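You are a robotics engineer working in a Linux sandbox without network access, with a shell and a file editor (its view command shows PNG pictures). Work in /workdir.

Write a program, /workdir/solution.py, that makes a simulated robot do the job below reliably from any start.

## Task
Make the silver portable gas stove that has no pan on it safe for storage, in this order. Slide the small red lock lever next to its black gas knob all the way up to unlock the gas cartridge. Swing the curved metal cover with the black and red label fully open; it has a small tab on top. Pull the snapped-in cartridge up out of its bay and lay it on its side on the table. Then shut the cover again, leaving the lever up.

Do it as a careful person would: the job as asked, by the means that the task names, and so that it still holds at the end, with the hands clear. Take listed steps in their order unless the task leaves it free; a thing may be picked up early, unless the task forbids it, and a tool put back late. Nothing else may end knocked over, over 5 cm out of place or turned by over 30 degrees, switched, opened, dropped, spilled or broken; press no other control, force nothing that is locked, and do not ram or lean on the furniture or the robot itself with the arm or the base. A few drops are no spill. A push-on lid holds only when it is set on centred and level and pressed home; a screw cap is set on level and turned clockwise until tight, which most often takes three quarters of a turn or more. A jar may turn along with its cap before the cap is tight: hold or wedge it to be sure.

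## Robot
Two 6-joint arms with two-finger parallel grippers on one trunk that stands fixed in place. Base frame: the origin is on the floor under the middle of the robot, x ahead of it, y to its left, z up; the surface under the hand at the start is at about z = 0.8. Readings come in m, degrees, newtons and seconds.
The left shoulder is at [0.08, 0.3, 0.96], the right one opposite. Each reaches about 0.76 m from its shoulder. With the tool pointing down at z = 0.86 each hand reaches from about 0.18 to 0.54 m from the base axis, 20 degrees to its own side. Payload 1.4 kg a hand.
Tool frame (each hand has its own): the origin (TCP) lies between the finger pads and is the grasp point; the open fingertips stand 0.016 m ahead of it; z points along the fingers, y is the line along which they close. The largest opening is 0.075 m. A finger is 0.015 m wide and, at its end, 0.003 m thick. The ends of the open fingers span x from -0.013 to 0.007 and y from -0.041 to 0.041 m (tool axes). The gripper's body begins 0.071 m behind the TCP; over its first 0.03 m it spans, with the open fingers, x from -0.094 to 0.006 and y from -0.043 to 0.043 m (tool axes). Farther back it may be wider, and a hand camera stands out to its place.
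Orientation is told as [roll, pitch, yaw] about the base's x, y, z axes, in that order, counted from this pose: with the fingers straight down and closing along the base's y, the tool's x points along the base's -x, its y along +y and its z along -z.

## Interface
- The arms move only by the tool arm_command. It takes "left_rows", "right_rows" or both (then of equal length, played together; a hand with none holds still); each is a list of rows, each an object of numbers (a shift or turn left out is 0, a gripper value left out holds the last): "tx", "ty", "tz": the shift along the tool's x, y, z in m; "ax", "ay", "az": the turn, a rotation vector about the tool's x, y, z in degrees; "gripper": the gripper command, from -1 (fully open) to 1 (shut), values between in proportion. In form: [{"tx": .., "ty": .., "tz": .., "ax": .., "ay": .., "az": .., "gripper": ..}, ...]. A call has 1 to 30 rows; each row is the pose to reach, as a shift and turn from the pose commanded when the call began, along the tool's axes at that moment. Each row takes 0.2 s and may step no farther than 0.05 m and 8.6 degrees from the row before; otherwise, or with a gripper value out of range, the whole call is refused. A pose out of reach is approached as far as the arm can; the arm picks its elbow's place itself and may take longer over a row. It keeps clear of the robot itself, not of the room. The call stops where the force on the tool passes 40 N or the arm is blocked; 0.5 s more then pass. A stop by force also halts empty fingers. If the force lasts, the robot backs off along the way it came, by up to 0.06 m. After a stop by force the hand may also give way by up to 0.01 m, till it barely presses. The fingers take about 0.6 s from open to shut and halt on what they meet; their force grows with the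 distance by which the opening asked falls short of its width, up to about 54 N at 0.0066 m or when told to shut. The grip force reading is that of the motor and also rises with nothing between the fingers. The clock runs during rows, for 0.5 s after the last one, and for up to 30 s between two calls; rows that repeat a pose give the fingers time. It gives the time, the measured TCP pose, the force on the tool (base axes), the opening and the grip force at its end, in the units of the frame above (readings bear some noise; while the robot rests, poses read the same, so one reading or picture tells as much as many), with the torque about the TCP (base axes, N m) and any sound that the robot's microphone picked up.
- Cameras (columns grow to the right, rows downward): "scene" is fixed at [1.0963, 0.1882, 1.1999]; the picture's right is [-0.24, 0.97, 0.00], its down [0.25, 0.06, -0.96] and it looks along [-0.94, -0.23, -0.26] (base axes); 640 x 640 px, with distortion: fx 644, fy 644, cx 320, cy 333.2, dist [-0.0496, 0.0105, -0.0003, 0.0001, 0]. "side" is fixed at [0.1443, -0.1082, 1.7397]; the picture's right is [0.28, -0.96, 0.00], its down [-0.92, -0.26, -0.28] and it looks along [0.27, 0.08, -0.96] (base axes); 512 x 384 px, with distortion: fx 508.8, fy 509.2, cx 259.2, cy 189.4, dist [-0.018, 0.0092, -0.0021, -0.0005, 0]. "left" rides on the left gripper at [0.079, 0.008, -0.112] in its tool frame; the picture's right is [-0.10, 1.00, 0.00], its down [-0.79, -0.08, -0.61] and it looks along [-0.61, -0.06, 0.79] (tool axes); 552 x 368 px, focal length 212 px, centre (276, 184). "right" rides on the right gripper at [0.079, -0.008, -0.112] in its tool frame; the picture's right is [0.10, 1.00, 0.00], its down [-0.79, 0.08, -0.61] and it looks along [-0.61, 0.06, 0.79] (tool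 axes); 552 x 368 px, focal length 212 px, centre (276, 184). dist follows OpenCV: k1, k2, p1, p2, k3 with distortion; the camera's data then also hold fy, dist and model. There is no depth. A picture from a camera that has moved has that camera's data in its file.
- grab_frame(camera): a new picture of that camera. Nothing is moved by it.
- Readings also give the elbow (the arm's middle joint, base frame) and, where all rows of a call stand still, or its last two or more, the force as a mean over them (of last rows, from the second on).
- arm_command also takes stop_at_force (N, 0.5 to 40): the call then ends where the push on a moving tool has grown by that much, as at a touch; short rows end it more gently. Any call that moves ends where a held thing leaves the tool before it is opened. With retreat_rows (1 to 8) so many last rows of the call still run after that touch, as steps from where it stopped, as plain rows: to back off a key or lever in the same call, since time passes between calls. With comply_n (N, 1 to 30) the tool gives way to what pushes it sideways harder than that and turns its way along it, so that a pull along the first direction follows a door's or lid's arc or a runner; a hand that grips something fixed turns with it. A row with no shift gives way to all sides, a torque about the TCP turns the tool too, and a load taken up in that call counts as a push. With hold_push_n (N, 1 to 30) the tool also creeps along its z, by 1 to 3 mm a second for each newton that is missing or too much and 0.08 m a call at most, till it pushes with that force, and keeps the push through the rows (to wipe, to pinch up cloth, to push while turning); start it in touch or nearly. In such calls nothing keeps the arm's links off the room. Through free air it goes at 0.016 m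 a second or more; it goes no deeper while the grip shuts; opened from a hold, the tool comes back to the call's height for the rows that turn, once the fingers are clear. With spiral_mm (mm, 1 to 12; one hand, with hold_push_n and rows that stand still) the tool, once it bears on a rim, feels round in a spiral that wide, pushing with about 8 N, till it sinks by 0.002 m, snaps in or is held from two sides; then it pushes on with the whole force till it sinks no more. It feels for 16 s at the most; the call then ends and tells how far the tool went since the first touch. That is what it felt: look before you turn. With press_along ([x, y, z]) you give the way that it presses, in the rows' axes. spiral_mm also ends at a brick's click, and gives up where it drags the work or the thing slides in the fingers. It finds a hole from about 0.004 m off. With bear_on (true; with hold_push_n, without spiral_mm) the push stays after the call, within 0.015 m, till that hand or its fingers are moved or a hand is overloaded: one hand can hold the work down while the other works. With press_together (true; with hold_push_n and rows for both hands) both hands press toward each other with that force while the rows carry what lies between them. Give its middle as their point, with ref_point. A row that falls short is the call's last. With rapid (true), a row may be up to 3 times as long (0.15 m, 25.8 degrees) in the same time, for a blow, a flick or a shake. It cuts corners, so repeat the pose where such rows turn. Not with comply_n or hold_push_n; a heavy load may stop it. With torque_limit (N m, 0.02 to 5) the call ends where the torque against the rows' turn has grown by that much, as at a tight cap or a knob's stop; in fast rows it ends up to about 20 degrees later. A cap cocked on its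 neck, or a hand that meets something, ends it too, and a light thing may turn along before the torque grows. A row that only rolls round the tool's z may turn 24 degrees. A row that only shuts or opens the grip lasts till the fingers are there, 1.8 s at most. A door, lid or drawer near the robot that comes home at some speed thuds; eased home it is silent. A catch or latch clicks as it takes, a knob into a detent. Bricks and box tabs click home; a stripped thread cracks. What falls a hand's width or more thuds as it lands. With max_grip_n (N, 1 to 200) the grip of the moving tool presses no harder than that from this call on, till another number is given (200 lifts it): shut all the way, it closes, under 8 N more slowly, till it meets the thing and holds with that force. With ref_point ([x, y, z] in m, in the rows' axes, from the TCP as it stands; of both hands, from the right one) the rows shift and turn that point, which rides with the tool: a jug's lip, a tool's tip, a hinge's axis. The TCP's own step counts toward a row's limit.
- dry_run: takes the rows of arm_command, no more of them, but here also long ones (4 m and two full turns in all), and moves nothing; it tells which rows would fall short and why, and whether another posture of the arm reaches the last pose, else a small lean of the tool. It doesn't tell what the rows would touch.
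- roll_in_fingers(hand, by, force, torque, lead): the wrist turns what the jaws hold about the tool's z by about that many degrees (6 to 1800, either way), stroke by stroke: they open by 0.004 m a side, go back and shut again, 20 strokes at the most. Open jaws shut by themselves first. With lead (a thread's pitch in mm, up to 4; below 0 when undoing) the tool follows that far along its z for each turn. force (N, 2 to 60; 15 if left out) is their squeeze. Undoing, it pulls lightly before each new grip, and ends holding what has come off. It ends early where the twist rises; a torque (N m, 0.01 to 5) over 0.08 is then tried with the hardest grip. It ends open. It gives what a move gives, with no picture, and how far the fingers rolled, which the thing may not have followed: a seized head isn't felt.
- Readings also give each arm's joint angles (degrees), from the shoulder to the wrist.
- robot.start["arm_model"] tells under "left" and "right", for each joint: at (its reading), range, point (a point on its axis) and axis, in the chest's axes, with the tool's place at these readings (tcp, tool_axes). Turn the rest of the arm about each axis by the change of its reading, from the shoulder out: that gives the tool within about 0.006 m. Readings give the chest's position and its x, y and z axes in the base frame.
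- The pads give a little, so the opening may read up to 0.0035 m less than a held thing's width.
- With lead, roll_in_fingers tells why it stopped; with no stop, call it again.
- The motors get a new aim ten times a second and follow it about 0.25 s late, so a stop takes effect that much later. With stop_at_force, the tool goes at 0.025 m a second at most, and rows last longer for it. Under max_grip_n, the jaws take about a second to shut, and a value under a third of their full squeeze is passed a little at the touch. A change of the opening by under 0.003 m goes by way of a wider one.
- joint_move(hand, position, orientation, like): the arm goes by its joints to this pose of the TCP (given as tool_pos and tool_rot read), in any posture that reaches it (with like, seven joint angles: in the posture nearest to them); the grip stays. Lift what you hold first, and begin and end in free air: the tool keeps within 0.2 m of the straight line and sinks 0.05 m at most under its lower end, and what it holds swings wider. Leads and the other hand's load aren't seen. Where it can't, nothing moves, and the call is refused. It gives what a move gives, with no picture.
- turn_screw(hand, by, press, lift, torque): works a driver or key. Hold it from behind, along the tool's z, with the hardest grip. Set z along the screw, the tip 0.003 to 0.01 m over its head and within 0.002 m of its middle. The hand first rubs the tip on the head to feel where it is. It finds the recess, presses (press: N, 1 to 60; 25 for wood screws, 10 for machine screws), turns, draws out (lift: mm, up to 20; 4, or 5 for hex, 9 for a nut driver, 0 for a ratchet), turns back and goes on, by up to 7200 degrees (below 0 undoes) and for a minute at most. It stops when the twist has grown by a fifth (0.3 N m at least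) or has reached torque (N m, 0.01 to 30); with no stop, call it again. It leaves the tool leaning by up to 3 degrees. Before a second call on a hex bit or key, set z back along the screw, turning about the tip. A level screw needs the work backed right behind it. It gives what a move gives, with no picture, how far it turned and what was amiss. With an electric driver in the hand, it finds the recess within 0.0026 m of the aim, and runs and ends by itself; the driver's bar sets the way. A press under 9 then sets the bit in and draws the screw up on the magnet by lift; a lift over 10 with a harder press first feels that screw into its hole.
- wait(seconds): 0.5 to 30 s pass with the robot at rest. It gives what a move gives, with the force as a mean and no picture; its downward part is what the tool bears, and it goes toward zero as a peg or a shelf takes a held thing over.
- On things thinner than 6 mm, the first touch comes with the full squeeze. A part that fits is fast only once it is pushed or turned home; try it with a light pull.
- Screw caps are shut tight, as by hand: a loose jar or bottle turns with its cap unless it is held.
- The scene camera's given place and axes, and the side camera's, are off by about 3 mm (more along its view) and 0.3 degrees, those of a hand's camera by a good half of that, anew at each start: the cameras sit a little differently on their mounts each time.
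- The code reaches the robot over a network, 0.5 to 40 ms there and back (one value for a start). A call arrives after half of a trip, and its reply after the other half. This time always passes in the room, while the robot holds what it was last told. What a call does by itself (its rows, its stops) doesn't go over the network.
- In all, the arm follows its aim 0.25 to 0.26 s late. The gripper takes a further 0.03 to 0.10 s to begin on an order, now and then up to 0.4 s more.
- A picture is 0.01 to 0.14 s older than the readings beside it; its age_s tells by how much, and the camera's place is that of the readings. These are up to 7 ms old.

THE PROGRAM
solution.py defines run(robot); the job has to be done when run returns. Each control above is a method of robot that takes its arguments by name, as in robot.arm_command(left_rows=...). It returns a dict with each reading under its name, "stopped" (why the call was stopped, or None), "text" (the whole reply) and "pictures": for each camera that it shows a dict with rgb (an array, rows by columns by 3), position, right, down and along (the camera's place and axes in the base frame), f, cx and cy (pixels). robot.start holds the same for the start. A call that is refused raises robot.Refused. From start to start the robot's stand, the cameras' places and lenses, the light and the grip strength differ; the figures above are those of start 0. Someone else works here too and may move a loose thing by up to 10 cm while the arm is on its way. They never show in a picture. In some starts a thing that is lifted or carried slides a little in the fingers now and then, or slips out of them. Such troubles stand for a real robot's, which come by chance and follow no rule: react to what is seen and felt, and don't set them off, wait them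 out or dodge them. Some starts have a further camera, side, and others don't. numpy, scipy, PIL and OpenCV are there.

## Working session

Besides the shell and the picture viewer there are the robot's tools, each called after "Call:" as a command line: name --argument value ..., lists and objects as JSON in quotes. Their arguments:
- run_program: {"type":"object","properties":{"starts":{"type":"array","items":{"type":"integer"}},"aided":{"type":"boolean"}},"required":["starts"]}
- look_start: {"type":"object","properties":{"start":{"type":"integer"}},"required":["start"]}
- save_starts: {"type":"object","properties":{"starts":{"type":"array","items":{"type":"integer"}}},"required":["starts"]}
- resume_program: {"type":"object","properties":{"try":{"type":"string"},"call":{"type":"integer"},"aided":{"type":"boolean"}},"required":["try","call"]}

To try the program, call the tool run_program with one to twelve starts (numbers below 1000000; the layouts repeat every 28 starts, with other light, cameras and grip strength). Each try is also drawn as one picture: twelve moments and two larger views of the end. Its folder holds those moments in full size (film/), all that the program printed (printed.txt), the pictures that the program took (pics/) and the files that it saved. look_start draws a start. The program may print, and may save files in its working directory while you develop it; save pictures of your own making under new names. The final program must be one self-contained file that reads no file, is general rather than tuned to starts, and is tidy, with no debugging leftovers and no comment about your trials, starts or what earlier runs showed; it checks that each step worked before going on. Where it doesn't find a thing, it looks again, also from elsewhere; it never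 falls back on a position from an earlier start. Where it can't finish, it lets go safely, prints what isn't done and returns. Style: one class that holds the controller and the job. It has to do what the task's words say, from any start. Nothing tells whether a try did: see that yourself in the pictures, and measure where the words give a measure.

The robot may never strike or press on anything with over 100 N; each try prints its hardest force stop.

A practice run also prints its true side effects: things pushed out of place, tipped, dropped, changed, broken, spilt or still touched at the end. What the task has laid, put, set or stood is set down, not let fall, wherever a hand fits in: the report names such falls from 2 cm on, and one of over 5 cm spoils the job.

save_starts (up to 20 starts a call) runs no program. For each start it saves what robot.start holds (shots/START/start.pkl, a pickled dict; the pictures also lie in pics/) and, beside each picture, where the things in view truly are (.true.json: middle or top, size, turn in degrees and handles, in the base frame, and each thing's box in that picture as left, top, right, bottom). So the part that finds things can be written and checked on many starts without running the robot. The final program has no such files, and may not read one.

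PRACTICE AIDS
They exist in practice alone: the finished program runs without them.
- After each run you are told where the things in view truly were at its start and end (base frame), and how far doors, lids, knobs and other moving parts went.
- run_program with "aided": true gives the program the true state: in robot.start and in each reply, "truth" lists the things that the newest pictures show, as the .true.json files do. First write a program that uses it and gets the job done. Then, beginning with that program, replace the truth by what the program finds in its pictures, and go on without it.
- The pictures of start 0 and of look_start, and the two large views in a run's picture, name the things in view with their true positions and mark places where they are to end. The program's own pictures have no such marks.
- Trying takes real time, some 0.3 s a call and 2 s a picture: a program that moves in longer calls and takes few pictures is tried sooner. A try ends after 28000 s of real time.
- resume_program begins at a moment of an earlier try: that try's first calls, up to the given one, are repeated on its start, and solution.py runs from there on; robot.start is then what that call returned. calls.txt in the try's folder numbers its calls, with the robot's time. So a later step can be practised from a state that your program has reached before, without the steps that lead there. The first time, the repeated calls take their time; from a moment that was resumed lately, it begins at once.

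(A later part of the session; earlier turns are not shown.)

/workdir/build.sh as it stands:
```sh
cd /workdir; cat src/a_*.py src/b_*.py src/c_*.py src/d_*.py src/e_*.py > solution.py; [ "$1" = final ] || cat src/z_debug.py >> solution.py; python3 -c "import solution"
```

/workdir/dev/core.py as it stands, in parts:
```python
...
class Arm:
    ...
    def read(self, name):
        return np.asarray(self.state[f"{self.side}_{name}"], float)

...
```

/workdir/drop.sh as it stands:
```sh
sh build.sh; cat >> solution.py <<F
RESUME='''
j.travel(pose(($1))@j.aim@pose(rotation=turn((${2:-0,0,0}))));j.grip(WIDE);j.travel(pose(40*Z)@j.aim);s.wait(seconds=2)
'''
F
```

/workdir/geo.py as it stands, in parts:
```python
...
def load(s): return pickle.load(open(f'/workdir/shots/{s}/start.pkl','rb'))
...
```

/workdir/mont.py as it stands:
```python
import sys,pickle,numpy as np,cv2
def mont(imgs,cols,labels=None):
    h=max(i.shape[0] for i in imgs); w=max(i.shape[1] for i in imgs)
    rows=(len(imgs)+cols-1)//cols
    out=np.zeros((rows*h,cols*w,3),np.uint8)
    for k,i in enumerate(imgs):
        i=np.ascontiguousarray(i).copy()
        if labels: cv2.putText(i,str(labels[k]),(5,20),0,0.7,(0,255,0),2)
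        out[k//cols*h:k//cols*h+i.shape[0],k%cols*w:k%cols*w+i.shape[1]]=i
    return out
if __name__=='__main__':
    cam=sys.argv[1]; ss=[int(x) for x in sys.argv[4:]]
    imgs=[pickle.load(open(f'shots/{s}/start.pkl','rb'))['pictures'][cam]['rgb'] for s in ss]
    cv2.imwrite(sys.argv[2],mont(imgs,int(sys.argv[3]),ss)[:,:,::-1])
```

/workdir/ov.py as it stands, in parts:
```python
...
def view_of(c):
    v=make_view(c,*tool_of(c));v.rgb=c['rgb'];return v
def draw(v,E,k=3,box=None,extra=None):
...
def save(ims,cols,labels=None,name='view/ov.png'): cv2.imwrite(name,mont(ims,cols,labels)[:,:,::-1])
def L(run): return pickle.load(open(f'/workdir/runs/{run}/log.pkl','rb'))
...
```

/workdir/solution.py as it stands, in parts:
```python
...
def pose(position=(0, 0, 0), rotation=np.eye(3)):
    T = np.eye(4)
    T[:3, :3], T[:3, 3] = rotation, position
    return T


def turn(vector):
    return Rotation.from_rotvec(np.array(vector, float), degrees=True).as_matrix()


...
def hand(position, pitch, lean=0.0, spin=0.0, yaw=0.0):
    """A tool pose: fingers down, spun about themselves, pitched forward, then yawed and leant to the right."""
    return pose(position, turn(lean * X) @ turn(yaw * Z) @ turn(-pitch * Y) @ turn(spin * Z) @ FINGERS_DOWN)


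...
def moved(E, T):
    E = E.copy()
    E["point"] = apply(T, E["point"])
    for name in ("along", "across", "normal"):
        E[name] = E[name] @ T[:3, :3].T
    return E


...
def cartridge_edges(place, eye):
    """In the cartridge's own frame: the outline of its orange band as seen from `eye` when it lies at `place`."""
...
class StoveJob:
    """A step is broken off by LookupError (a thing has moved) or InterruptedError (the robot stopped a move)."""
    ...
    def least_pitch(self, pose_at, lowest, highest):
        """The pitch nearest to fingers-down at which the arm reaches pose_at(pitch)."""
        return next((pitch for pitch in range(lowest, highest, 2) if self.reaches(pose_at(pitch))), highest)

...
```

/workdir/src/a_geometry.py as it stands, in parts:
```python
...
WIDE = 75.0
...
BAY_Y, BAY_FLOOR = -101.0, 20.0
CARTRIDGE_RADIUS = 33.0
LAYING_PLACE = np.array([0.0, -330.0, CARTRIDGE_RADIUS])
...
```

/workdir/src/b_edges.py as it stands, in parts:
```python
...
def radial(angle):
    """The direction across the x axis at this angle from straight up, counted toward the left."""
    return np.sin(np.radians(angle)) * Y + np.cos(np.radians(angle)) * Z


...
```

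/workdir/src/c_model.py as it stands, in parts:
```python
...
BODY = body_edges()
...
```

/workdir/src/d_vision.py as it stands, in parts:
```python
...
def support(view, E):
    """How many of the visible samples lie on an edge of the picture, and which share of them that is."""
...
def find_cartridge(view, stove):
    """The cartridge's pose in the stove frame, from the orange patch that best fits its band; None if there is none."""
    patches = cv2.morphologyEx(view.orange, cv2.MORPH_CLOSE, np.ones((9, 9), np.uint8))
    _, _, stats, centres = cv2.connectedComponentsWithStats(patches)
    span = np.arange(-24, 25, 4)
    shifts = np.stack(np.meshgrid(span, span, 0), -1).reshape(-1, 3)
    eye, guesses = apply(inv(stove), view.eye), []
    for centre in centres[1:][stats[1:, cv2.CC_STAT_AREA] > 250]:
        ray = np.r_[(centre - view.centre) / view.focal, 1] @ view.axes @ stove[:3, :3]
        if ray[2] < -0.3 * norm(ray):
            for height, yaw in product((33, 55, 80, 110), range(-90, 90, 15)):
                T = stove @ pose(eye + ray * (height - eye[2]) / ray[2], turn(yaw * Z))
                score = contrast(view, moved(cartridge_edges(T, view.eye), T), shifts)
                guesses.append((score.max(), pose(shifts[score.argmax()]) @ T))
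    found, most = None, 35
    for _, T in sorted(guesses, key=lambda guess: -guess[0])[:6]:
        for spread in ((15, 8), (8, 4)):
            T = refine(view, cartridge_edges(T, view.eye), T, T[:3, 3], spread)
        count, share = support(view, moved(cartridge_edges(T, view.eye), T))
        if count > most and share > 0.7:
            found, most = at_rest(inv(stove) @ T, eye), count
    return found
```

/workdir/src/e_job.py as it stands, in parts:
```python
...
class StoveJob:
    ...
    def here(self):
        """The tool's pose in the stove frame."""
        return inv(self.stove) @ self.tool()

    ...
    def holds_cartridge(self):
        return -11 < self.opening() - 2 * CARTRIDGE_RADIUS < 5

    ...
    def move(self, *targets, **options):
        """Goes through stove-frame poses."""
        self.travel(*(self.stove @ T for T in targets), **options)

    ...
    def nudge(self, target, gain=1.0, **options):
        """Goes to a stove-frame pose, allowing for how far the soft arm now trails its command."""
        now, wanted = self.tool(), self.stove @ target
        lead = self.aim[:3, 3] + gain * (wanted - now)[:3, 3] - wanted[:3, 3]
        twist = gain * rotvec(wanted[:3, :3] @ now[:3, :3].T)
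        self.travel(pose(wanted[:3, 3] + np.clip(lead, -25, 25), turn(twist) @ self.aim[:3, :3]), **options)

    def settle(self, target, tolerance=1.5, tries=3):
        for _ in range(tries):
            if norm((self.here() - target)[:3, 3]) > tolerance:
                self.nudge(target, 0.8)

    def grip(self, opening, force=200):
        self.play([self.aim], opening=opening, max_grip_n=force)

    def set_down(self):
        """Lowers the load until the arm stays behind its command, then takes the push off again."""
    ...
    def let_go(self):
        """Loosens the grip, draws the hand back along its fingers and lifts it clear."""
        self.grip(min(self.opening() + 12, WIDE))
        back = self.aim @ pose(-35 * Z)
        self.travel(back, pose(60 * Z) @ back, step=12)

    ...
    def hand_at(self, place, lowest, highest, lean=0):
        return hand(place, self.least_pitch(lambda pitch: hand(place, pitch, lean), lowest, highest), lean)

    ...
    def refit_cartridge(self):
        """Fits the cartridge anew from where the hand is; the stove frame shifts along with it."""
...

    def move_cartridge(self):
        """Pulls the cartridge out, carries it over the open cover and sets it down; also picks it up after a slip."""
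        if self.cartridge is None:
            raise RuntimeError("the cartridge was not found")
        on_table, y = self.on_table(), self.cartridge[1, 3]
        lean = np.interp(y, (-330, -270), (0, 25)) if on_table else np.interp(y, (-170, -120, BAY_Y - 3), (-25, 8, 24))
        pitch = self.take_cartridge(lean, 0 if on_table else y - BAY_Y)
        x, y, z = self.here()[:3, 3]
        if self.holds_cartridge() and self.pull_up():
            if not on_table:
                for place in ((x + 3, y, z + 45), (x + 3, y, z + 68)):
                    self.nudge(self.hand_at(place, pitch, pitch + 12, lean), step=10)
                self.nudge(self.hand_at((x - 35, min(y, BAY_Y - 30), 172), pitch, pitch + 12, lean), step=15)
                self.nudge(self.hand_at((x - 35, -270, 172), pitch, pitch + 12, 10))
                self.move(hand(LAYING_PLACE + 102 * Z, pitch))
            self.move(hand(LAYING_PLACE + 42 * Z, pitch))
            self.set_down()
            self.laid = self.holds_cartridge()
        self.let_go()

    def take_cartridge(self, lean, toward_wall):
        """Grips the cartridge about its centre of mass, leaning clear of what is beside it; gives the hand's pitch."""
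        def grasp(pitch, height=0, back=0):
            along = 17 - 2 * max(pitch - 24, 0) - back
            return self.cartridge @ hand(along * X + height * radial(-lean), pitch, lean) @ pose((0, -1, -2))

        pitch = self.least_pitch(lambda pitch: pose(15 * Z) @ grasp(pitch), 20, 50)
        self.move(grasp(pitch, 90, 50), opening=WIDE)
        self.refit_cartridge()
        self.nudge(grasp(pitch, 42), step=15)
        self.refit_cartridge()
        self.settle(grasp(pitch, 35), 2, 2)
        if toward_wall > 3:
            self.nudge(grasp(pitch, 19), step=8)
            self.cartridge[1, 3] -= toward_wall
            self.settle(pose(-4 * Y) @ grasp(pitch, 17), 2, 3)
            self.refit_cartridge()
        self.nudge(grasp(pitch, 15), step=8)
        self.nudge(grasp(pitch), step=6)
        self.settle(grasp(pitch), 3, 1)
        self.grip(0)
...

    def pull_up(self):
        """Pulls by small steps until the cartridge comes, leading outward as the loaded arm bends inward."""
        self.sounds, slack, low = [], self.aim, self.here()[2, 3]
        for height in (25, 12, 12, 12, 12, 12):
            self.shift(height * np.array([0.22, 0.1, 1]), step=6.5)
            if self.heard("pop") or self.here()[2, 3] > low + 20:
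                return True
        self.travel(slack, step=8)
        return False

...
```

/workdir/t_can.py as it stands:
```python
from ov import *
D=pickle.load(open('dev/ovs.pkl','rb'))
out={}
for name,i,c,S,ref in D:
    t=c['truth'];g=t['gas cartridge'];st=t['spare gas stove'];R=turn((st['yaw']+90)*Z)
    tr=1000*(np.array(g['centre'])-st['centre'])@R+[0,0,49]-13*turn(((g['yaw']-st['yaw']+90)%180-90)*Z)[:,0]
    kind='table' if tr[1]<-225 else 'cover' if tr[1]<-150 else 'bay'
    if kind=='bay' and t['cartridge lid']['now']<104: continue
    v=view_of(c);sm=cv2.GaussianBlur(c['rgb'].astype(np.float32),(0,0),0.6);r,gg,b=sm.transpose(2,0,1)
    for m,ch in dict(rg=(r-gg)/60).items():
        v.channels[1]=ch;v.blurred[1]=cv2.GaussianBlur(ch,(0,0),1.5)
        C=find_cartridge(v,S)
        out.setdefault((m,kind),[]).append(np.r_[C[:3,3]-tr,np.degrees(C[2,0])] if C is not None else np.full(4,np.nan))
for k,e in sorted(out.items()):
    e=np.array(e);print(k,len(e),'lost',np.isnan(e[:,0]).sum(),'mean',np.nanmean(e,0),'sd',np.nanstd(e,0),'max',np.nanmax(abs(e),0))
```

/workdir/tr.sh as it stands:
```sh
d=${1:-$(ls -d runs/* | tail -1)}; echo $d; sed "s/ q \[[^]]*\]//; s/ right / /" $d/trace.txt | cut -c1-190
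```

```bash
cd /workdir && sh tr.sh | awk '1;/== shut/{exit}' | cut -c1-170 | head -70; sh drop.sh -5,28,-15
```

```text
runs/022_start17
#1 t=73.6 n=0 [479.6 -93.4 964.4] F [0.7, 0.0, -1.1] w 0.0654
#2 t=74.7 n=2 [ 494.3 -141.   954.5] F [-6.3, -0.8, -3.1] w 0.0652
#3 t=75.7 n=1 [ 495.5 -137.2  955.8] F [-0.6, -0.7, -1.1] w 0.0748
#4 t=76.6 n=2 [ 499.7 -136.   998.4] F [-8.2, -1.6, -4.0] w 0.0748
#5 t=79.1 n=0 [ 499.8 -136.2  998.8] F [-3.1, -0.6, -1.7] w 0.0748
#6 t=80.8 n=5 [ 400.6  -89.4 1019.2] F [-4.6, -3.6, -4.7] w 0.0748
#7 pic 0 lev=0.0001 lid=105.0 knob=-0.0 st=[0.5, 0.053, 0.849] can=[0.499, -0.034, 0.852]
  track 207 0.79 d [ 2.9 -2.5 -5.3] at [-106.2 -130.9  224.4] rot [-0.5  3.9 -2.9]
  track 205 0.78 d [-0.9  0.9  1.3] at [-106.6 -131.1  225. ] rot [-0.5  3.9 -2.8]
  survey rise 26.0 cover 105.0 laid False (array([-14.8, -87.5,  53. ]), [1.0, -0.01, 0.0])
== move_cartridge
#8 t=84.2 n=5 [ -47.4 -122.9  144. ] F [1.0, 0.7, 2.4] w 0.0748
#9 pic 1 lev=0.0001 lid=105.0 knob=-0.0 st=[0.5, 0.053, 0.849] can=[0.499, -0.034, 0.852]
  track 69 1.0 d [-3.3 -9.4  3.1] at [-35.8 -45.   94.1] rot [-1.   4.4 -3.5]
#10 t=86.1 n=6 [  -2.  -109.1   86.2] F [-7.7, -2.2, 0.0] w 0.0748
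#11 pic 2 lev=0.0001 lid=105.0 knob=-0.0 st=[0.5, 0.053, 0.849] can=[0.499, -0.034, 0.852]
  track 57 1.0 d [-3.8 -4.4 -4.4] at [  8.3 -26.   29. ] rot [-1.9  4.2 -3.4]
#12 t=87.0 n=1 [   3.4 -107.2   86.7] F [-6.0, -2.2, -1.3] w 0.0748
#13 t=87.7 n=1 [   2.9 -105.1   86.7] F [1.6, -0.8, 1.2] w 0.0748
#14 t=88.9 n=3 [  3.8 -95.7  76.9] F [-2.6, -1.9, 2.5] w 0.0748
#15 t=89.6 n=1 [   1.  -100.8   64.6] F [3.4, 2.8, 1.6] w 0.0748
#16 t=90.3 n=1 [   1.7 -109.3   68.2] F [-0.4, 1.6, 0.3] w 0.0748
#17 t=91.1 n=1 [   0.9 -115.9   66.8] F [-3.3, 0.7, 0.1] w 0.0748
#18 pic 3 lev=0.0001 lid=105.0 knob=-0.0 st=[0.5, 0.053, 0.849] can=[0.498, -0.05, 0.852]
  track 53 0.96 d [-0.5  2.2  0.4] at [ 14.9 -12.7  14.5] rot [-2.1  4.4 -2.3]
#19 t=92.0 n=1 [   0.6 -112.6   67.5] F [-7.3, -3.0, -1.4] w 0.0748
#20 t=93.1 n=3 [   4.8 -105.3   62.2] F [-0.9, -1.5, 1.9] w 0.0748
#21 t=93.8 n=1 [   2.  -102.6   54.5] F [-8.1, -3.8, 1.8] w 0.0748
#22 t=95.3 n=1 [   2.5 -101.    55.8] F [-1.8, -0.7, 1.3] w 0.0646
== pull_up
#23 t=96.6 n=4 [  -0.5 -104.8   61.3] F [-7.2, -3.1, -3.8] w 0.0646
#24 t=97.5 n=2 [   0.6 -104.8   70.9] F [-6.4, -2.9, -3.6] w 0.0646
#25 t=98.5 n=2 [   4.6 -103.9   83.4] F [-2.9, -1.1, -3.8] w 0.0646
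#26 t=99.6 n=2 [   5.  -102.4   87.6] F [10.3, 4.1, -3.3] w 0.0646
#27 t=101.0 n=4 [   7.1 -101.2  119.4] F [-3.8, -1.3, -6.5] w 0.0646
#28 t=102.5 n=5 [ -30.  -126.3  177. ] F [10.2, 3.9, -0.6] w 0.0646
#29 t=104.2 n=6 [ -33.4 -267.1  176.7] F [6.7, 1.5, -0.9] w 0.0646
#30 t=105.6 n=4 [  -7.2 -327.2  130.4] F [-6.4, -0.6, -3.7] w 0.0646
#31 t=106.7 n=3 [  -6.5 -328.9   71.3] F [1.7, 1.5, -0.3] w 0.0646
== set_down
#32 t=107.7 n=2 [  -6.6 -328.6   63. ] F [0.2, 0.5, -1.5] w 0.0646
#33 t=108.6 n=2 [  -6.6 -328.9   54.8] F [-0.1, 0.3, -1.7] w 0.0646
#34 t=109.5 n=2 [  -6.4 -328.7   48.2] F [0.0, 0.3, -2.0] w 0.0646
#35 t=110.5 n=2 [  -7.  -329.1   39.4] F [-0.8, 1.0, -1.4] w 0.0646
#36 t=111.4 n=2 [  -5.4 -328.3   33.9] F [-1.7, 0.6, 0.1] w 0.0646
#37 t=112.3 n=2 [  -3.7 -328.7   32.8] F [2.5, 0.9, 5.6] w 0.0646
#38 t=113.3 n=2 [  -3.6 -328.7   32.7] F [3.8, 1.3, 8.4] w 0.0646
#39 t=114.2 n=2 [  -3.5 -328.7   32.1] F [0.4, 1.7, 13.8] w 0.0646
#40 t=114.9 n=1 [  -3.7 -328.9   32.8] F [-5.5, 0.4, 0.2] w 0.0646
#41 t=115.9 n=1 [  -2.1 -328.1   33.2] F [-0.2, 0.1, 0.7] w 0.075
#42 t=118.2 n=9 [ -15.5 -332.1  117.9] F [-0.4, -0.3, -2.7] w 0.075
#43 t=120.9 n=11 [-150.6 -136.5  215.5] F [-4.6, -4.3, -3.9] w 0.075
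#44 pic 4 lev=0.0001 lid=105.0 knob=-0.0 st=[0.5, 0.053, 0.849] can=[0.48, -0.278, 0.833]
  track 203 0.85 d [ 0.3 -2.8 -1.2] at [-146.8 -118.4  219.8] rot [-2.2  2.8 -2.7]
  track 203 0.85 d [ 0.7  0.6 -0.1] at [-146.8 -117.8  219.8] rot [-2.   2.8 -2.6]
  survey rise 26.0 cover 105.0 laid True (array([ -29.9, -329.6,   33. ]), [1.0, 0.02, 0.0])
== shut_cover
```

Call:
resume_program --try "016_start18" --call 61 --aided true

```text
start 18: the program ran to its end; ended at 152 s after 61 calls; force stops 0; side effects: none; picture: runs/023_start18/film.png
truly, at the start (base frame, m): spare gas stove lock lever middle [0.426, -0.017, 0.832], slid to 0.026 (shut 0.0, open 0.026); spare gas stove cartridge lid middle [0.556, -0.06, 0.873], turned to -0.0 degrees (shut 0.0, open 105.0); spare gas stove middle [0.55, 0.052, 0.849], turned -90.0 degrees; spare gas stove gas knob middle [0.427, -0.054, 0.847], turned to -0.0 degrees (shut 0.0, open -150.0); gas cartridge middle [0.56, -0.049, 0.852], turned -90.0 degrees; steel bowl middle [0.69, -0.595, 0.83], turned 90.0 degrees
truly, at the end (base frame, m): spare gas stove lock lever middle [0.426, -0.017, 0.858], slid to 0.0 (shut 0.0, open 0.026); spare gas stove cartridge lid middle [0.555, -0.151, 0.853], turned to 105.0 degrees (shut 0.0, open 105.0); spare gas stove middle [0.55, 0.052, 0.849], turned -90.0 degrees; spare gas stove gas knob middle [0.426, -0.054, 0.847], turned to -0.0 degrees (shut 0.0, open -150.0); gas cartridge middle [0.518, -0.034, 0.886], turned -74.0 degrees
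truly, parts that move: spare gas stove lock lever slides from 0 (shut) to 26 (open) mm: 26 at the start, 0 to 26 on the way, 0 at the end; spare gas stove cartridge lid turns from 0 (shut) to 105 (open) degrees: -0 at the start, -0 to 105 on the way, 105 at the end; spare gas stove gas knob turns from 0 (shut) to -150 (open) degrees: -0 at the start, -0 to -0 on the way, -0 at the end
Looking again: the cartridge is not where it was
Looking again: the cartridge is not where it was
Looking again: the cartridge is not where it was
Looking again: the cartridge is not where it was
Looking again: the cartridge is not where it was
Not done: move the cartridge, shut the cover
```

```bash
cd /workdir && sh tr.sh | awk '1;/== shut/{exit}' | cut -c1-170 | head -70; sh build.sh
```

```text
runs/023_start18
#1 t=72.4 n=0 [524.7 -78.4 977.5] F [-7.6, -1.4, -3.8] w 0.0655
#2 t=73.3 n=2 [517.5 -51.5 961. ] F [1.2, -1.1, 0.7] w 0.0655
#3 t=74.5 n=1 [518.6 -52.  958.7] F [-5.0, -2.5, -3.4] w 0.0748
#4 t=75.4 n=2 [ 524.3  -49.1 1013.5] F [-9.3, -4.3, -4.0] w 0.0748
#5 t=77.9 n=0 [ 524.4  -49.  1013.8] F [-5.7, -2.5, -2.7] w 0.0748
#6 t=79.6 n=6 [ 403.7  -87.5 1021.9] F [5.8, 3.5, 2.6] w 0.0748
#7 pic 0 lev=0.0 lid=105.0 knob=-0.0 st=[0.55, 0.052, 0.849] can=[0.518, -0.034, 0.886]
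  track 213 0.89 d [-1.1  0.3  0.8] at [-144.7 -144.3  216.9] rot [ 2.5 -2.5 -2.1]
  track 213 0.89 d [-0.  0.  0.] at [-144.8 -144.3  217. ] rot [ 2.5 -2.5 -2.1]
#8 t=82.6 n=3 [ -92.4 -114.7  213.1] F [-7.9, -6.1, -3.7] w 0.0748
#9 pic 1 lev=0.0 lid=105.0 knob=-0.0 st=[0.55, 0.052, 0.849] can=[0.518, -0.034, 0.886]
#10 t=84.9 n=8 [-108.4 -299.6  206.9] F [-4.8, 0.1, -3.9] w 0.0748
#11 pic 2 lev=0.0 lid=105.0 knob=-0.0 st=[0.55, 0.052, 0.849] can=[0.518, -0.034, 0.886]
  survey rise 26.0 cover 105.0 laid False (array([ -7.4, -75.5,  53. ]), [0.82, -0.58, 0.0])
== move_cartridge
#12 t=87.6 n=10 [-57.6 -88.1 142.4] F [2.1, -0.1, 1.9] w 0.0748
#13 pic 3 lev=0.0 lid=105.0 knob=-0.0 st=[0.55, 0.052, 0.849] can=[0.518, -0.034, 0.886]
  track 23 0.33 d [13.7  3.8 -9.6] at [-20.1 -35.4  79.8] rot [  2.6  -1.9 -40.5]
!! move_cartridge LookupError('the cartridge is not where it was')
== break_off
#14 t=88.5 n=1 [-57.5 -88.1 142.4] F [-1.0, -0.6, 2.5] w 0.0748
#15 t=90.8 n=9 [-71.7 -90.4 228.1] F [-4.6, -3.7, -3.6] w 0.0748
#16 t=92.7 n=7 [-148.6 -135.7  216.5] F [-3.9, -3.4, -1.7] w 0.0748
#17 pic 4 lev=0.0 lid=105.0 knob=-0.0 st=[0.55, 0.052, 0.849] can=[0.518, -0.034, 0.886]
  track 221 0.9 d [ 0.2 -0.2 -0.4] at [-149.7 -134.9  219.3] rot [ 2.6 -2.4 -1.9]
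  track 221 0.9 d [-0.2 -0.2 -0.4] at [-149.6 -135.   219.3] rot [ 2.6 -2.4 -1.9]
#18 t=95.8 n=3 [ -91.9 -112.6  212.1] F [0.2, -0.3, 1.2] w 0.0748
#19 pic 5 lev=0.0 lid=105.0 knob=-0.0 st=[0.55, 0.052, 0.849] can=[0.518, -0.034, 0.886]
#20 t=98.2 n=8 [-110.1 -300.3  206. ] F [5.1, 1.7, 1.5] w 0.0748
#21 pic 6 lev=0.0 lid=105.0 knob=-0.0 st=[0.55, 0.052, 0.849] can=[0.518, -0.034, 0.886]
  survey rise 26.0 cover 105.0 laid False (array([ -2.8, -74.2,  53. ]), [0.82, -0.57, 0.0])
== move_cartridge
#22 t=100.9 n=10 [-54.1 -88.2 139.8] F [-6.2, -4.4, -1.2] w 0.0748
#23 pic 7 lev=0.0 lid=105.0 knob=-0.0 st=[0.55, 0.052, 0.849] can=[0.518, -0.034, 0.886]
  track 19 0.28 d [ 5.4  3.4 -6.3] at [-28.6 -37.6  80.5] rot [  3.3  -0.8 -41.4]
!! move_cartridge LookupError('the cartridge is not where it was')
== break_off
#24 t=101.7 n=1 [-54.2 -88.1 139.3] F [-3.7, -2.1, -1.1] w 0.0748
#25 t=104.1 n=9 [-67.8 -89.1 229. ] F [-5.5, -5.2, -4.4] w 0.0748
#26 t=106.1 n=7 [-148.3 -133.2  214.1] F [-2.0, -2.5, -1.3] w 0.0748
#27 pic 8 lev=0.0 lid=105.0 knob=-0.0 st=[0.55, 0.052, 0.849] can=[0.518, -0.034, 0.886]
  track 220 0.91 d [ 0.1 -0.3  0.2] at [-149.1 -132.8  216.1] rot [ 2.5 -2.5 -2. ]
  track 219 0.9 d [ 0.6 -0.1 -0.1] at [-149.2 -132.4  216. ] rot [ 2.6 -2.4 -1.9]
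#28 t=109.2 n=3 [ -91.9 -112.5  212.2] F [-8.2, -6.2, -4.9] w 0.0748
#29 pic 9 lev=0.0 lid=105.0 knob=-0.0 st=[0.55, 0.052, 0.849] can=[0.518, -0.034, 0.886]
#30 t=111.5 n=8 [-109.5 -299.6  209.2] F [0.7, -0.7, -1.5] w 0.0748
#31 pic 10 lev=0.0 lid=105.0 knob=-0.0 st=[0.55, 0.052, 0.849] can=[0.518, -0.034, 0.886]
  survey rise 26.0 cover 105.0 laid False (array([ -2.2, -76.2,  53. ]), [0.77, -0.63, 0.0])
== move_cartridge
#32 t=114.1 n=10 [-53.8 -88.  138.5] F [2.8, 1.6, 0.9] w 0.0748
#33 pic 11 lev=0.0 lid=105.0 knob=-0.0 st=[0.55, 0.052, 0.849] can=[0.518, -0.034, 0.886]
  track 22 0.32 d [ 19.9  14.3 -15. ] at [-12.7 -27.5  70.4] rot [  2.8  -1.8 -38.7]
!! move_cartridge LookupError('the cartridge is not where it was')
== break_off
#34 t=115.0 n=1 [-53.9 -86.5 138.2] F [-1.7, -1.6, -0.3] w 0.0748
#35 t=117.3 n=9 [-67.7 -87.2 228.8] F [-5.2, -3.6, -3.3] w 0.0748
#36 t=119.3 n=7 [-147.  -135.4  214.7] F [2.7, 1.6, 1.7] w 0.0748
#37 pic 12 lev=0.0 lid=105.0 knob=-0.0 st=[0.55, 0.052, 0.849] can=[0.518, -0.034, 0.886]
  track 217 0.89 d [-0.9  0.7  1.2] at [-148.6 -134.6  215.6] rot [ 2.6 -2.5 -2. ]
  track 215 0.88 d [ 2.7  0.9 -1.7] at [-150.2 -133.7  217.6] rot [ 3.  -2.3 -1.8]
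#38 t=122.8 n=3 [ -89.6 -111.2  210.6] F [5.2, 4.0, 3.5] w 0.0748
#39 pic 13 lev=0.0 lid=105.0 knob=-0.0 st=[0.55, 0.052, 0.849] can=[0.518, -0.034, 0.886]
#40 t=125.1 n=8 [-108.7 -298.8  206.2] F [-3.7, 0.0, -2.1] w 0.0748
#41 pic 14 lev=0.0 lid=105.0 knob=-0.0 st=[0.55, 0.052, 0.849] can=[0.518, -0.034, 0.886]
  survey rise 26.0 cover 105.0 laid False (array([ -6.3, -75.4,  53. ]), [0.82, -0.57, 0.0])
== move_cartridge
#42 t=127.8 n=10 [-57.  -88.5 140.9] F [-5.6, -3.9, 0.2] w 0.0748
#43 pic 15 lev=0.0 lid=105.0 knob=-0.0 st=[0.55, 0.052, 0.849] can=[0.518, -0.034, 0.886]
  track 22 0.32 d [ 20.5   9.2 -15.9] at [-13.8 -30.4  72. ] rot [  3.2  -0.9 -40.4]
```

```bash
cd /workdir && sh build.sh && python3 - <<'E'
from ov import *
Lg=L('023_start18');ims=[]
print(Lg[0]['truth']['gas cartridge'])
for i in(0,1,2,3):
    c=Lg[i];v=view_of(c);ims.append(draw(v,BODY[:0],1.6))
save(ims,2)
E
```

```text
{'name': 'gas cartridge', 'centre': [0.518, -0.034, 0.886], 'size': [0.066, 0.184, 0.066], 'yaw': -74.0, 'tilt': 61, 'foot_top_z': [0.807, 0.966]}
```

View /workdir/view/ov.png

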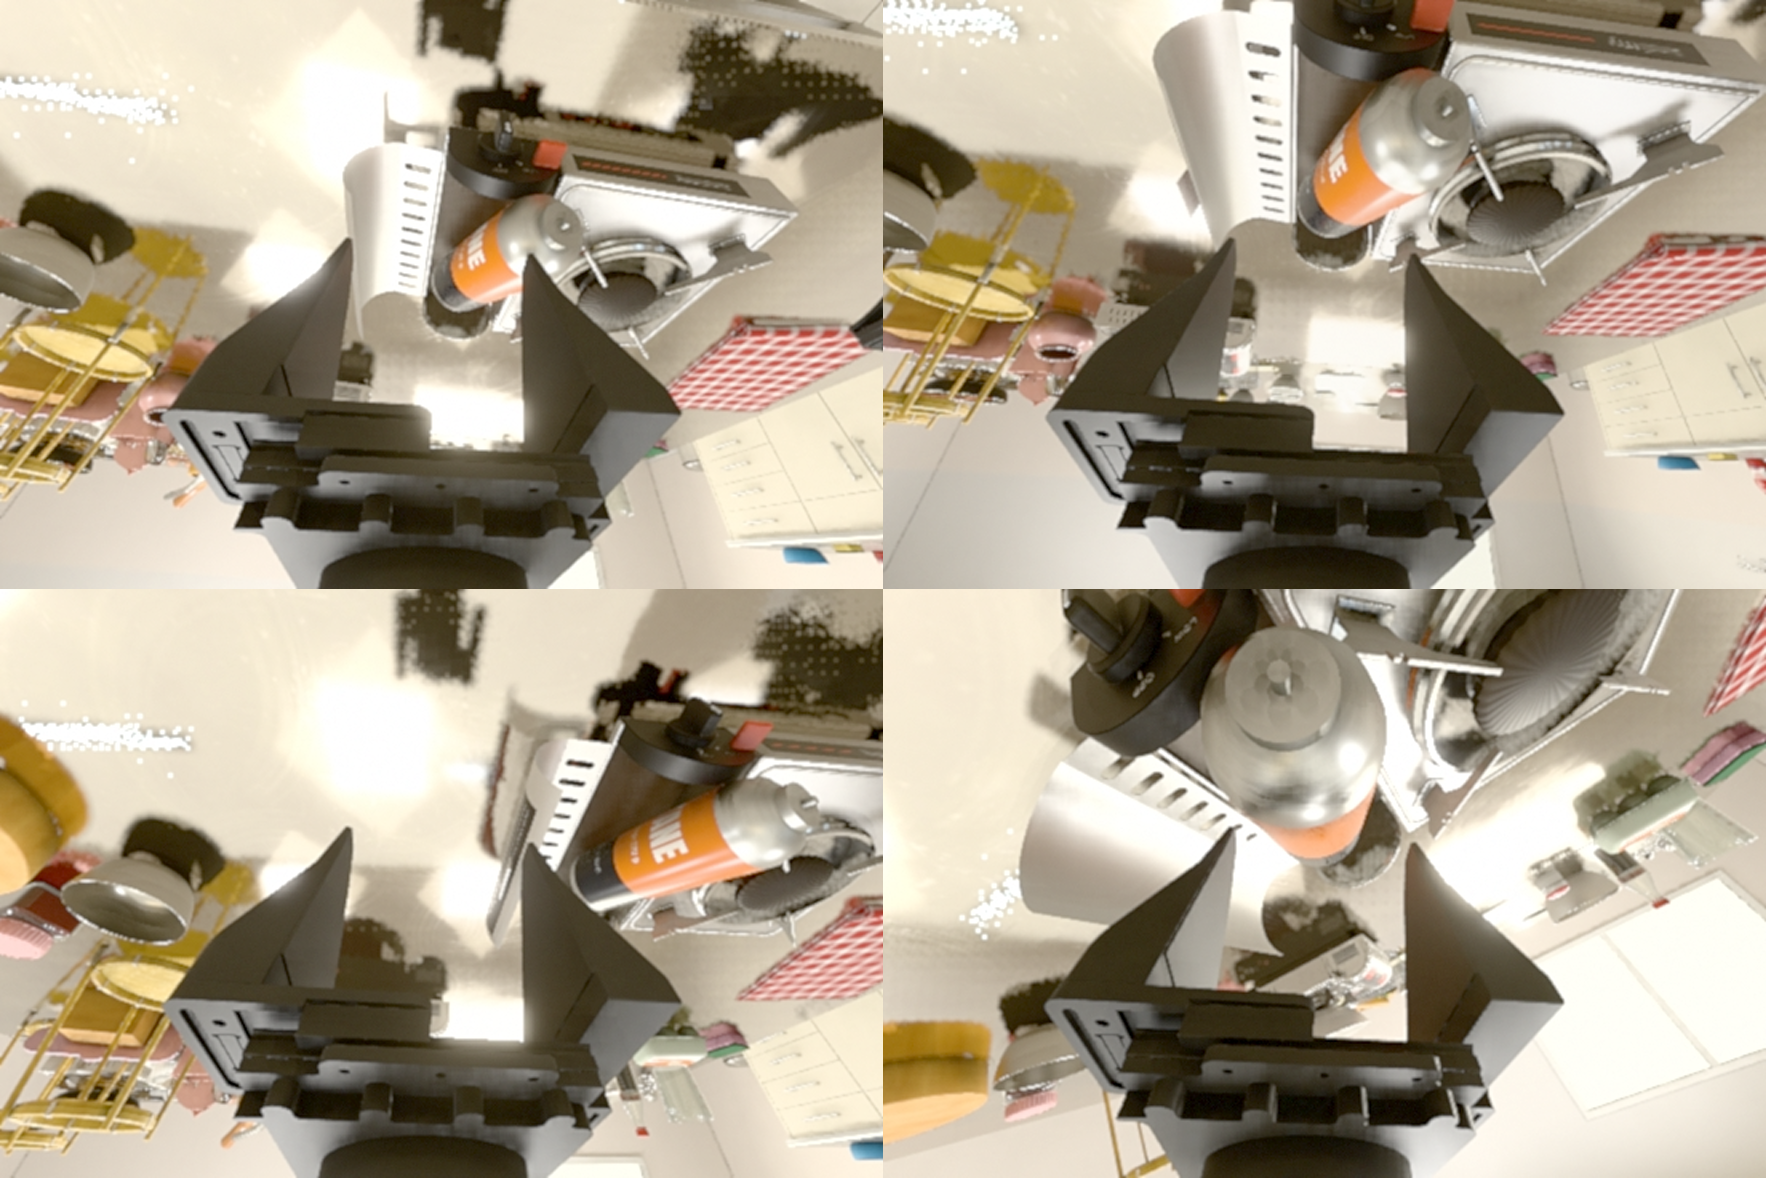

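```bash
cd /workdir && python3 - <<'E'
s=open('src/d_vision.py').read()
s=s.replace('''            for height, yaw in product((33, 55, 80, 110), range(-90, 90, 15)):
                T = stove @ pose(eye + ray * (height - eye[2]) / ray[2], turn(yaw * Z))
''','''            lies = (33, 0), (55, 0), (70, -15), (70, 15), (90, -30), (90, 0), (90, 30), (110, -15), (110, 15)
            for (height, tilt), yaw in product(lies, range(-90, 90, 15)):
                T = stove @ pose(eye + ray * (height - eye[2]) / ray[2], turn(yaw * Z) @ turn(tilt * Y))
''').replace("key=lambda guess: -guess[0])[:6]","key=lambda guess: -guess[0])[:10]")
open('src/d_vision.py','w').write(s)
E
sh build.sh; python3 t_can.py; python3 - <<'E'
from ov import *
import time
Lg=L('023_start18');ims=[]
for i in(0,1,2,4,5,6):
    c=Lg[i];v=view_of(c);S=c['stove'] if c['stove'] is not None else Lg[1]['stove']
    t=time.time();C=find_cartridge(v,S);t=time.time()-t
    print(i,None if C is None else (C[:3,3],C[:3,0].round(2).tolist(),support(v,moved(cartridge_edges(S@C,v.eye),S@C))),round(t,2))
import solution as s,pickle
from types import SimpleNamespace
st=pickle.load(open('shots/1/start.pkl','rb'))
j=s.StoveJob(SimpleNamespace(start=st))
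for X0 in(500,550,600,610):
    j.stove=pose((X0,52,800))
    f=lambda p,l:j.least_pitch(lambda q:hand(p,q,l),10,60)
    print(X0,'grasp',[f((x,-101,67),24) for x in(14,0)],'z120',[f((x,-101,120),24) for x in(17,3)],'top',[f((x,-131,172),24) for x in(14,0,-15,-35)],'over',[f((x,-200,172),15) for x in(14,0,-15,-35)],'right',[f((x,-270,172),10) for x in(14,0,-35)])
E
```

```text
('rg', 'bay') 17 lost 0 mean [-1.2  0.4  1.1  0. ] sd [0.6 0.6 0.3 0. ] max [2.  1.9 2.  0. ]
('rg', 'cover') 8 lost 0 mean [ 7.   2.1 -5.   0. ] sd [3.4 1.9 0.  0. ] max [12.3  5.1  5.   0. ]
('rg', 'table') 31 lost 0 mean [2.  1.1 0.2 0. ] sd [1.6 0.9 0.4 0. ] max [4.6 2.9 1.  0. ]
0 (array([-41.8, -82.7,  90.5]), [0.88, -0.26, -0.4], (43, 0.8431372549019608)) 0.36
1 (array([-45.3, -79.5,  91.1]), [0.88, -0.25, -0.41], (57, 0.890625)) 0.23
2 (array([-38.9, -94.7,  90.4]), [0.88, -0.25, -0.41], (68, 0.9714285714285714)) 0.23
4 (array([-41.6, -81.9,  88.7]), [0.88, -0.27, -0.4], (48, 0.8421052631578947)) 0.36
5 (array([-44.1, -79.7,  91.6]), [0.88, -0.26, -0.41], (58, 0.90625)) 0.35
6 (array([-36.1, -95.2,  91.6]), [0.88, -0.26, -0.4], (68, 0.9714285714285714)) 0.23
500 grasp [10, 10] z120 [14, 10] top [18, 14, 10, 10] over [18, 14, 10, 10] right [16, 14, 10]
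550 grasp [20, 18] z120 [26, 22] top [28, 26, 22, 18] over [28, 26, 22, 18] right [28, 24, 16]
600 grasp [32, 30] z120 [38, 34] top [40, 36, 34, 28] over [38, 36, 32, 28] right [38, 34, 28]
610 grasp [34, 32] z120 [40, 36] top [42, 38, 36, 30] over [40, 38, 34, 30] right [40, 36, 30]
```

```bash
cd /workdir && python3 - <<'E'
s=open('src/e_job.py').read()
i=s.index('    def move_cartridge');k=s.index('    def pull_up')
s=s[:i]+'''    def move_cartridge(self):
        """Pulls the cartridge out, carries it over the open cover and sets it down; also picks it up after a slip."""
        if self.cartridge is None:
            raise RuntimeError("the cartridge was not found")
        on_table, y = self.on_table(), self.cartridge[1, 3]
        lean = np.interp(y, (-330, -270), (0, 25)) if on_table else np.interp(y, (-170, -120, -104), (-25, 8, 24))
        pitch = self.take_cartridge(lean)
        x, y, z = self.here()[:3, 3]
        if self.holds_cartridge() and self.pull_up():
            if not on_table:
                way = (y, z + 45, lean, 10), (y, z + 68, lean, 10), (min(y, -130), 172, lean, 15), (-270, 172, 10, 25)
                for y, z, lean, step in way:
                    self.nudge(self.hand_at((x + 2, y, z), pitch, pitch + 12, lean), step=step)
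                self.move(hand(LAYING_PLACE + 102 * Z, pitch))
            self.move(hand(LAYING_PLACE + 42 * Z, pitch))
            self.set_down()
            self.laid = self.holds_cartridge()
        self.let_go()

    def take_cartridge(self, lean):
        """Grips the cartridge about its centre of mass, leaning clear of what is beside it; gives the hand's pitch.

        If it has rolled against the bay's wall, a fingertip first rolls it back to the middle.
        """
        def grasp(pitch, height=0, back=0):
            along = 17 - 2 * np.clip(pitch - 24, 0, 15) - back
            return self.cartridge @ hand(along * X + height * radial(-lean), pitch, lean) @ pose((0, -1, -2))

        _, y, z = self.cartridge[:3, 3]
        pitch = self.least_pitch(lambda pitch: pose(15 * Z) @ grasp(pitch), 20, 56)
        self.move(grasp(pitch, 90, 50), opening=WIDE)
        self.refit_cartridge()
        self.nudge(grasp(pitch, 42), step=15)
        self.refit_cartridge()
        self.settle(grasp(pitch, 35), 2, 2)
        if y > BAY_Y + 4 and z < BAY_FLOOR + CARTRIDGE_RADIUS + 10 and not self.on_table():
            self.nudge(grasp(pitch, 19), step=8)
            self.cartridge[1, 3] = BAY_Y
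            self.settle(pose(-4 * Y) @ grasp(pitch, 17), 2, 3)
            self.refit_cartridge()
        self.nudge(grasp(pitch, 15), step=8)
        self.nudge(grasp(pitch), step=6)
        self.settle(grasp(pitch), 3, 1)
        self.grip(0)
        return pitch

'''+s[k:]
open('src/e_job.py','w').write(s)
E
sh build.sh; sed -n '5,7p' runs/023_start18/calls.txt; sed -n '65,68p' runs/023_start18/calls.txt
```

```text
5 9.7 s arm_command
6 9.7 s grab_frame
7 10.9 s arm_command
65 75.4 s arm_command
66 77.9 s wait
67 79.6 s arm_command
68 79.6 s grab_frame
```

Call:
resume_program --try "023_start18" --call 67 --aided true

```text
start 18: the program ran to its end; ended at 135 s after 46 calls; force stops 0; side effects: none; picture: runs/024_start18/film.png
truly, at the start (base frame, m): spare gas stove lock lever middle [0.426, -0.017, 0.832], slid to 0.026 (shut 0.0, open 0.026); spare gas stove cartridge lid middle [0.556, -0.06, 0.873], turned to -0.0 degrees (shut 0.0, open 105.0); spare gas stove middle [0.55, 0.052, 0.849], turned -90.0 degrees; spare gas stove gas knob middle [0.427, -0.054, 0.847], turned to -0.0 degrees (shut 0.0, open -150.0); gas cartridge middle [0.56, -0.049, 0.852], turned -90.0 degrees; steel bowl middle [0.69, -0.595, 0.83], turned 90.0 degrees
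truly, at the end (base frame, m): spare gas stove lock lever middle [0.426, -0.017, 0.858], slid to 0.0 (shut 0.0, open 0.026); spare gas stove cartridge lid middle [0.556, -0.061, 0.873], turned to -0.0 degrees (shut 0.0, open 105.0); spare gas stove middle [0.55, 0.052, 0.849], turned -90.0 degrees; spare gas stove gas knob middle [0.426, -0.054, 0.847], turned to -0.0 degrees (shut 0.0, open -150.0); gas cartridge middle [0.542, -0.273, 0.832], turned -90.0 degrees
truly, parts that move: spare gas stove lock lever slides from 0 (shut) to 26 (open) mm: 26 at the start, 0 to 26 on the way, 0 at the end; spare gas stove cartridge lid turns from 0 (shut) to 105 (open) degrees: -0 at the start, -0 to 105 on the way, -0 at the end; spare gas stove gas knob turns from 0 (shut) to -150 (open) degrees: -0 at the start, -0 to -0 on the way, -0 at the end
Done: lever up, cartridge on the table, cover shut.
```

```bash
cd /workdir && sh tr.sh | awk '1;/== shut/{exit}' | cut -c1-170 | head -70
```

```text
runs/024_start18
#1 t=80.3 n=0 [ 403.   -88.4 1021. ] F [-8.2, -5.2, -5.6] w 0.0749
#2 t=81.0 n=1 [ 401.5  -90.  1020.3] F [2.5, 1.8, 1.4] w 0.0749
#3 pic 0 lev=0.0 lid=105.0 knob=-0.0 st=[0.55, 0.052, 0.849] can=[0.518, -0.034, 0.886]
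  track 213 0.9 d [ 0.6 -0.2 -0.4] at [-147.1 -145.6  215.1] rot [ 2.5 -2.7 -2.2]
  track 213 0.9 d [-0.8 -0.7  1.1] at [-147.2 -145.9  215. ] rot [ 2.4 -2.6 -2.2]
  survey rise 26.0 cover 105.0 laid False (array([-41. , -82.3,  89.7]), [0.88, -0.26, -0.4])
== move_cartridge
#4 t=84.8 n=6 [ -58.8 -118.3  185.8] F [-8.3, -2.6, -4.1] w 0.0749
#5 pic 1 lev=0.0 lid=105.0 knob=-0.0 st=[0.55, 0.052, 0.849] can=[0.518, -0.034, 0.886]
  track 61 0.94 d [2.1 1.6 2.8] at [-42.6 -38.   88.1] rot [  6.7  22.2 -18.1]
#6 t=86.5 n=5 [ -24.  -106.9  122.5] F [-9.9, -3.0, -1.9] w 0.0749
#7 pic 2 lev=0.0 lid=105.0 knob=-0.0 st=[0.55, 0.052, 0.849] can=[0.518, -0.034, 0.886]
  track 57 0.92 d [0.6 0.5 2.9] at [  8.  -18.2  42.5] rot [  6.3  22.1 -18.2]
#8 t=87.3 n=1 [ -20.6 -103.9  120.2] F [2.4, 1.2, 2.0] w 0.0749
#9 t=88.0 n=1 [ -23.1 -103.6  115.4] F [3.0, 0.5, 2.1] w 0.0749
#10 t=89.1 n=3 [-29.7 -93.4  95.6] F [-4.6, -1.2, -1.7] w 0.0749
#11 t=90.0 n=2 [-34.3 -85.8  85.2] F [5.5, 1.1, 0.9] w 0.0749
#12 t=91.5 n=1 [-31.9 -84.2  86.1] F [-1.2, -0.5, 0.0] w 0.0654
== pull_up
#13 t=92.8 n=4 [-35.3 -88.4 102.2] F [-7.9, -3.2, -5.0] w 0.0654
#14 t=93.7 n=2 [-33.6 -87.6 114.5] F [-7.4, -2.4, -4.9] w 0.0654
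#15 t=95.4 n=6 [-33.3 -86.1 119.2] F [8.5, 4.4, -0.7] w 0.0654
#16 t=96.8 n=4 [-31.  -85.2 144.4] F [0.4, 0.2, -4.6] w 0.0654
#17 t=98.1 n=4 [ -25.8 -126.6  170.9] F [3.7, 1.7, -2.6] w 0.0654
#18 t=99.8 n=6 [ -32.4 -267.5  177.5] F [1.2, 1.0, -5.0] w 0.0647
#19 t=101.1 n=4 [ -13.2 -329.7  123.6] F [-4.8, 1.3, -3.7] w 0.0647
#20 t=102.2 n=3 [ -10.9 -330.4   68.3] F [-0.2, 0.3, -1.9] w 0.0647
== set_down
#21 t=103.2 n=2 [  -9.4 -330.6   61.2] F [-0.5, 0.5, -0.1] w 0.0647
#22 t=104.1 n=2 [  -9.8 -330.5   53.7] F [-0.3, 0.1, -1.6] w 0.0647
#23 t=105.0 n=2 [  -9.6 -330.3   44.9] F [-0.2, -0.1, -0.7] w 0.0647
#24 t=105.9 n=2 [  -6.4 -329.7   42.7] F [0.2, 0.0, 0.5] w 0.0647
#25 t=106.8 n=2 [  -1.2 -329.9   39.9] F [-0.7, -0.1, 2.0] w 0.0647
#26 t=107.8 n=2 [  -0.5 -330.3   38.7] F [3.2, -0.4, 5.8] w 0.0647
#27 t=108.7 n=2 [  -0.8 -329.5   37.9] F [-3.1, 0.3, 7.9] w 0.0647
#28 t=109.4 n=1 [  -0.7 -330.    39.6] F [-2.8, 0.2, -1.5] w 0.0647
#29 t=110.3 n=1 [  -0.6 -329.7   39.6] F [-1.9, -0.6, -0.5] w 0.075
#30 t=112.6 n=9 [ -15.  -328.   123.2] F [-2.6, 0.2, -3.8] w 0.075
#31 t=115.4 n=11 [-149.2 -137.1  215.3] F [-4.8, -2.4, -1.4] w 0.075
#32 pic 3 lev=0.0 lid=105.0 knob=-0.0 st=[0.55, 0.052, 0.849] can=[0.542, -0.273, 0.832]
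  track 217 0.91 d [-0.2  0.8  0.7] at [-157.3 -136.9  213.9] rot [ 2.7 -2.4 -2.2]
  track 218 0.91 d [ 0.   0.4 -0.6] at [-156.6 -136.7  213.3] rot [ 2.7 -2.5 -2.2]
  survey rise 26.0 cover 105.0 laid True (array([ -18.3, -322.8,   33. ]), [1.0, 0.02, 0.0])
== shut_cover
```

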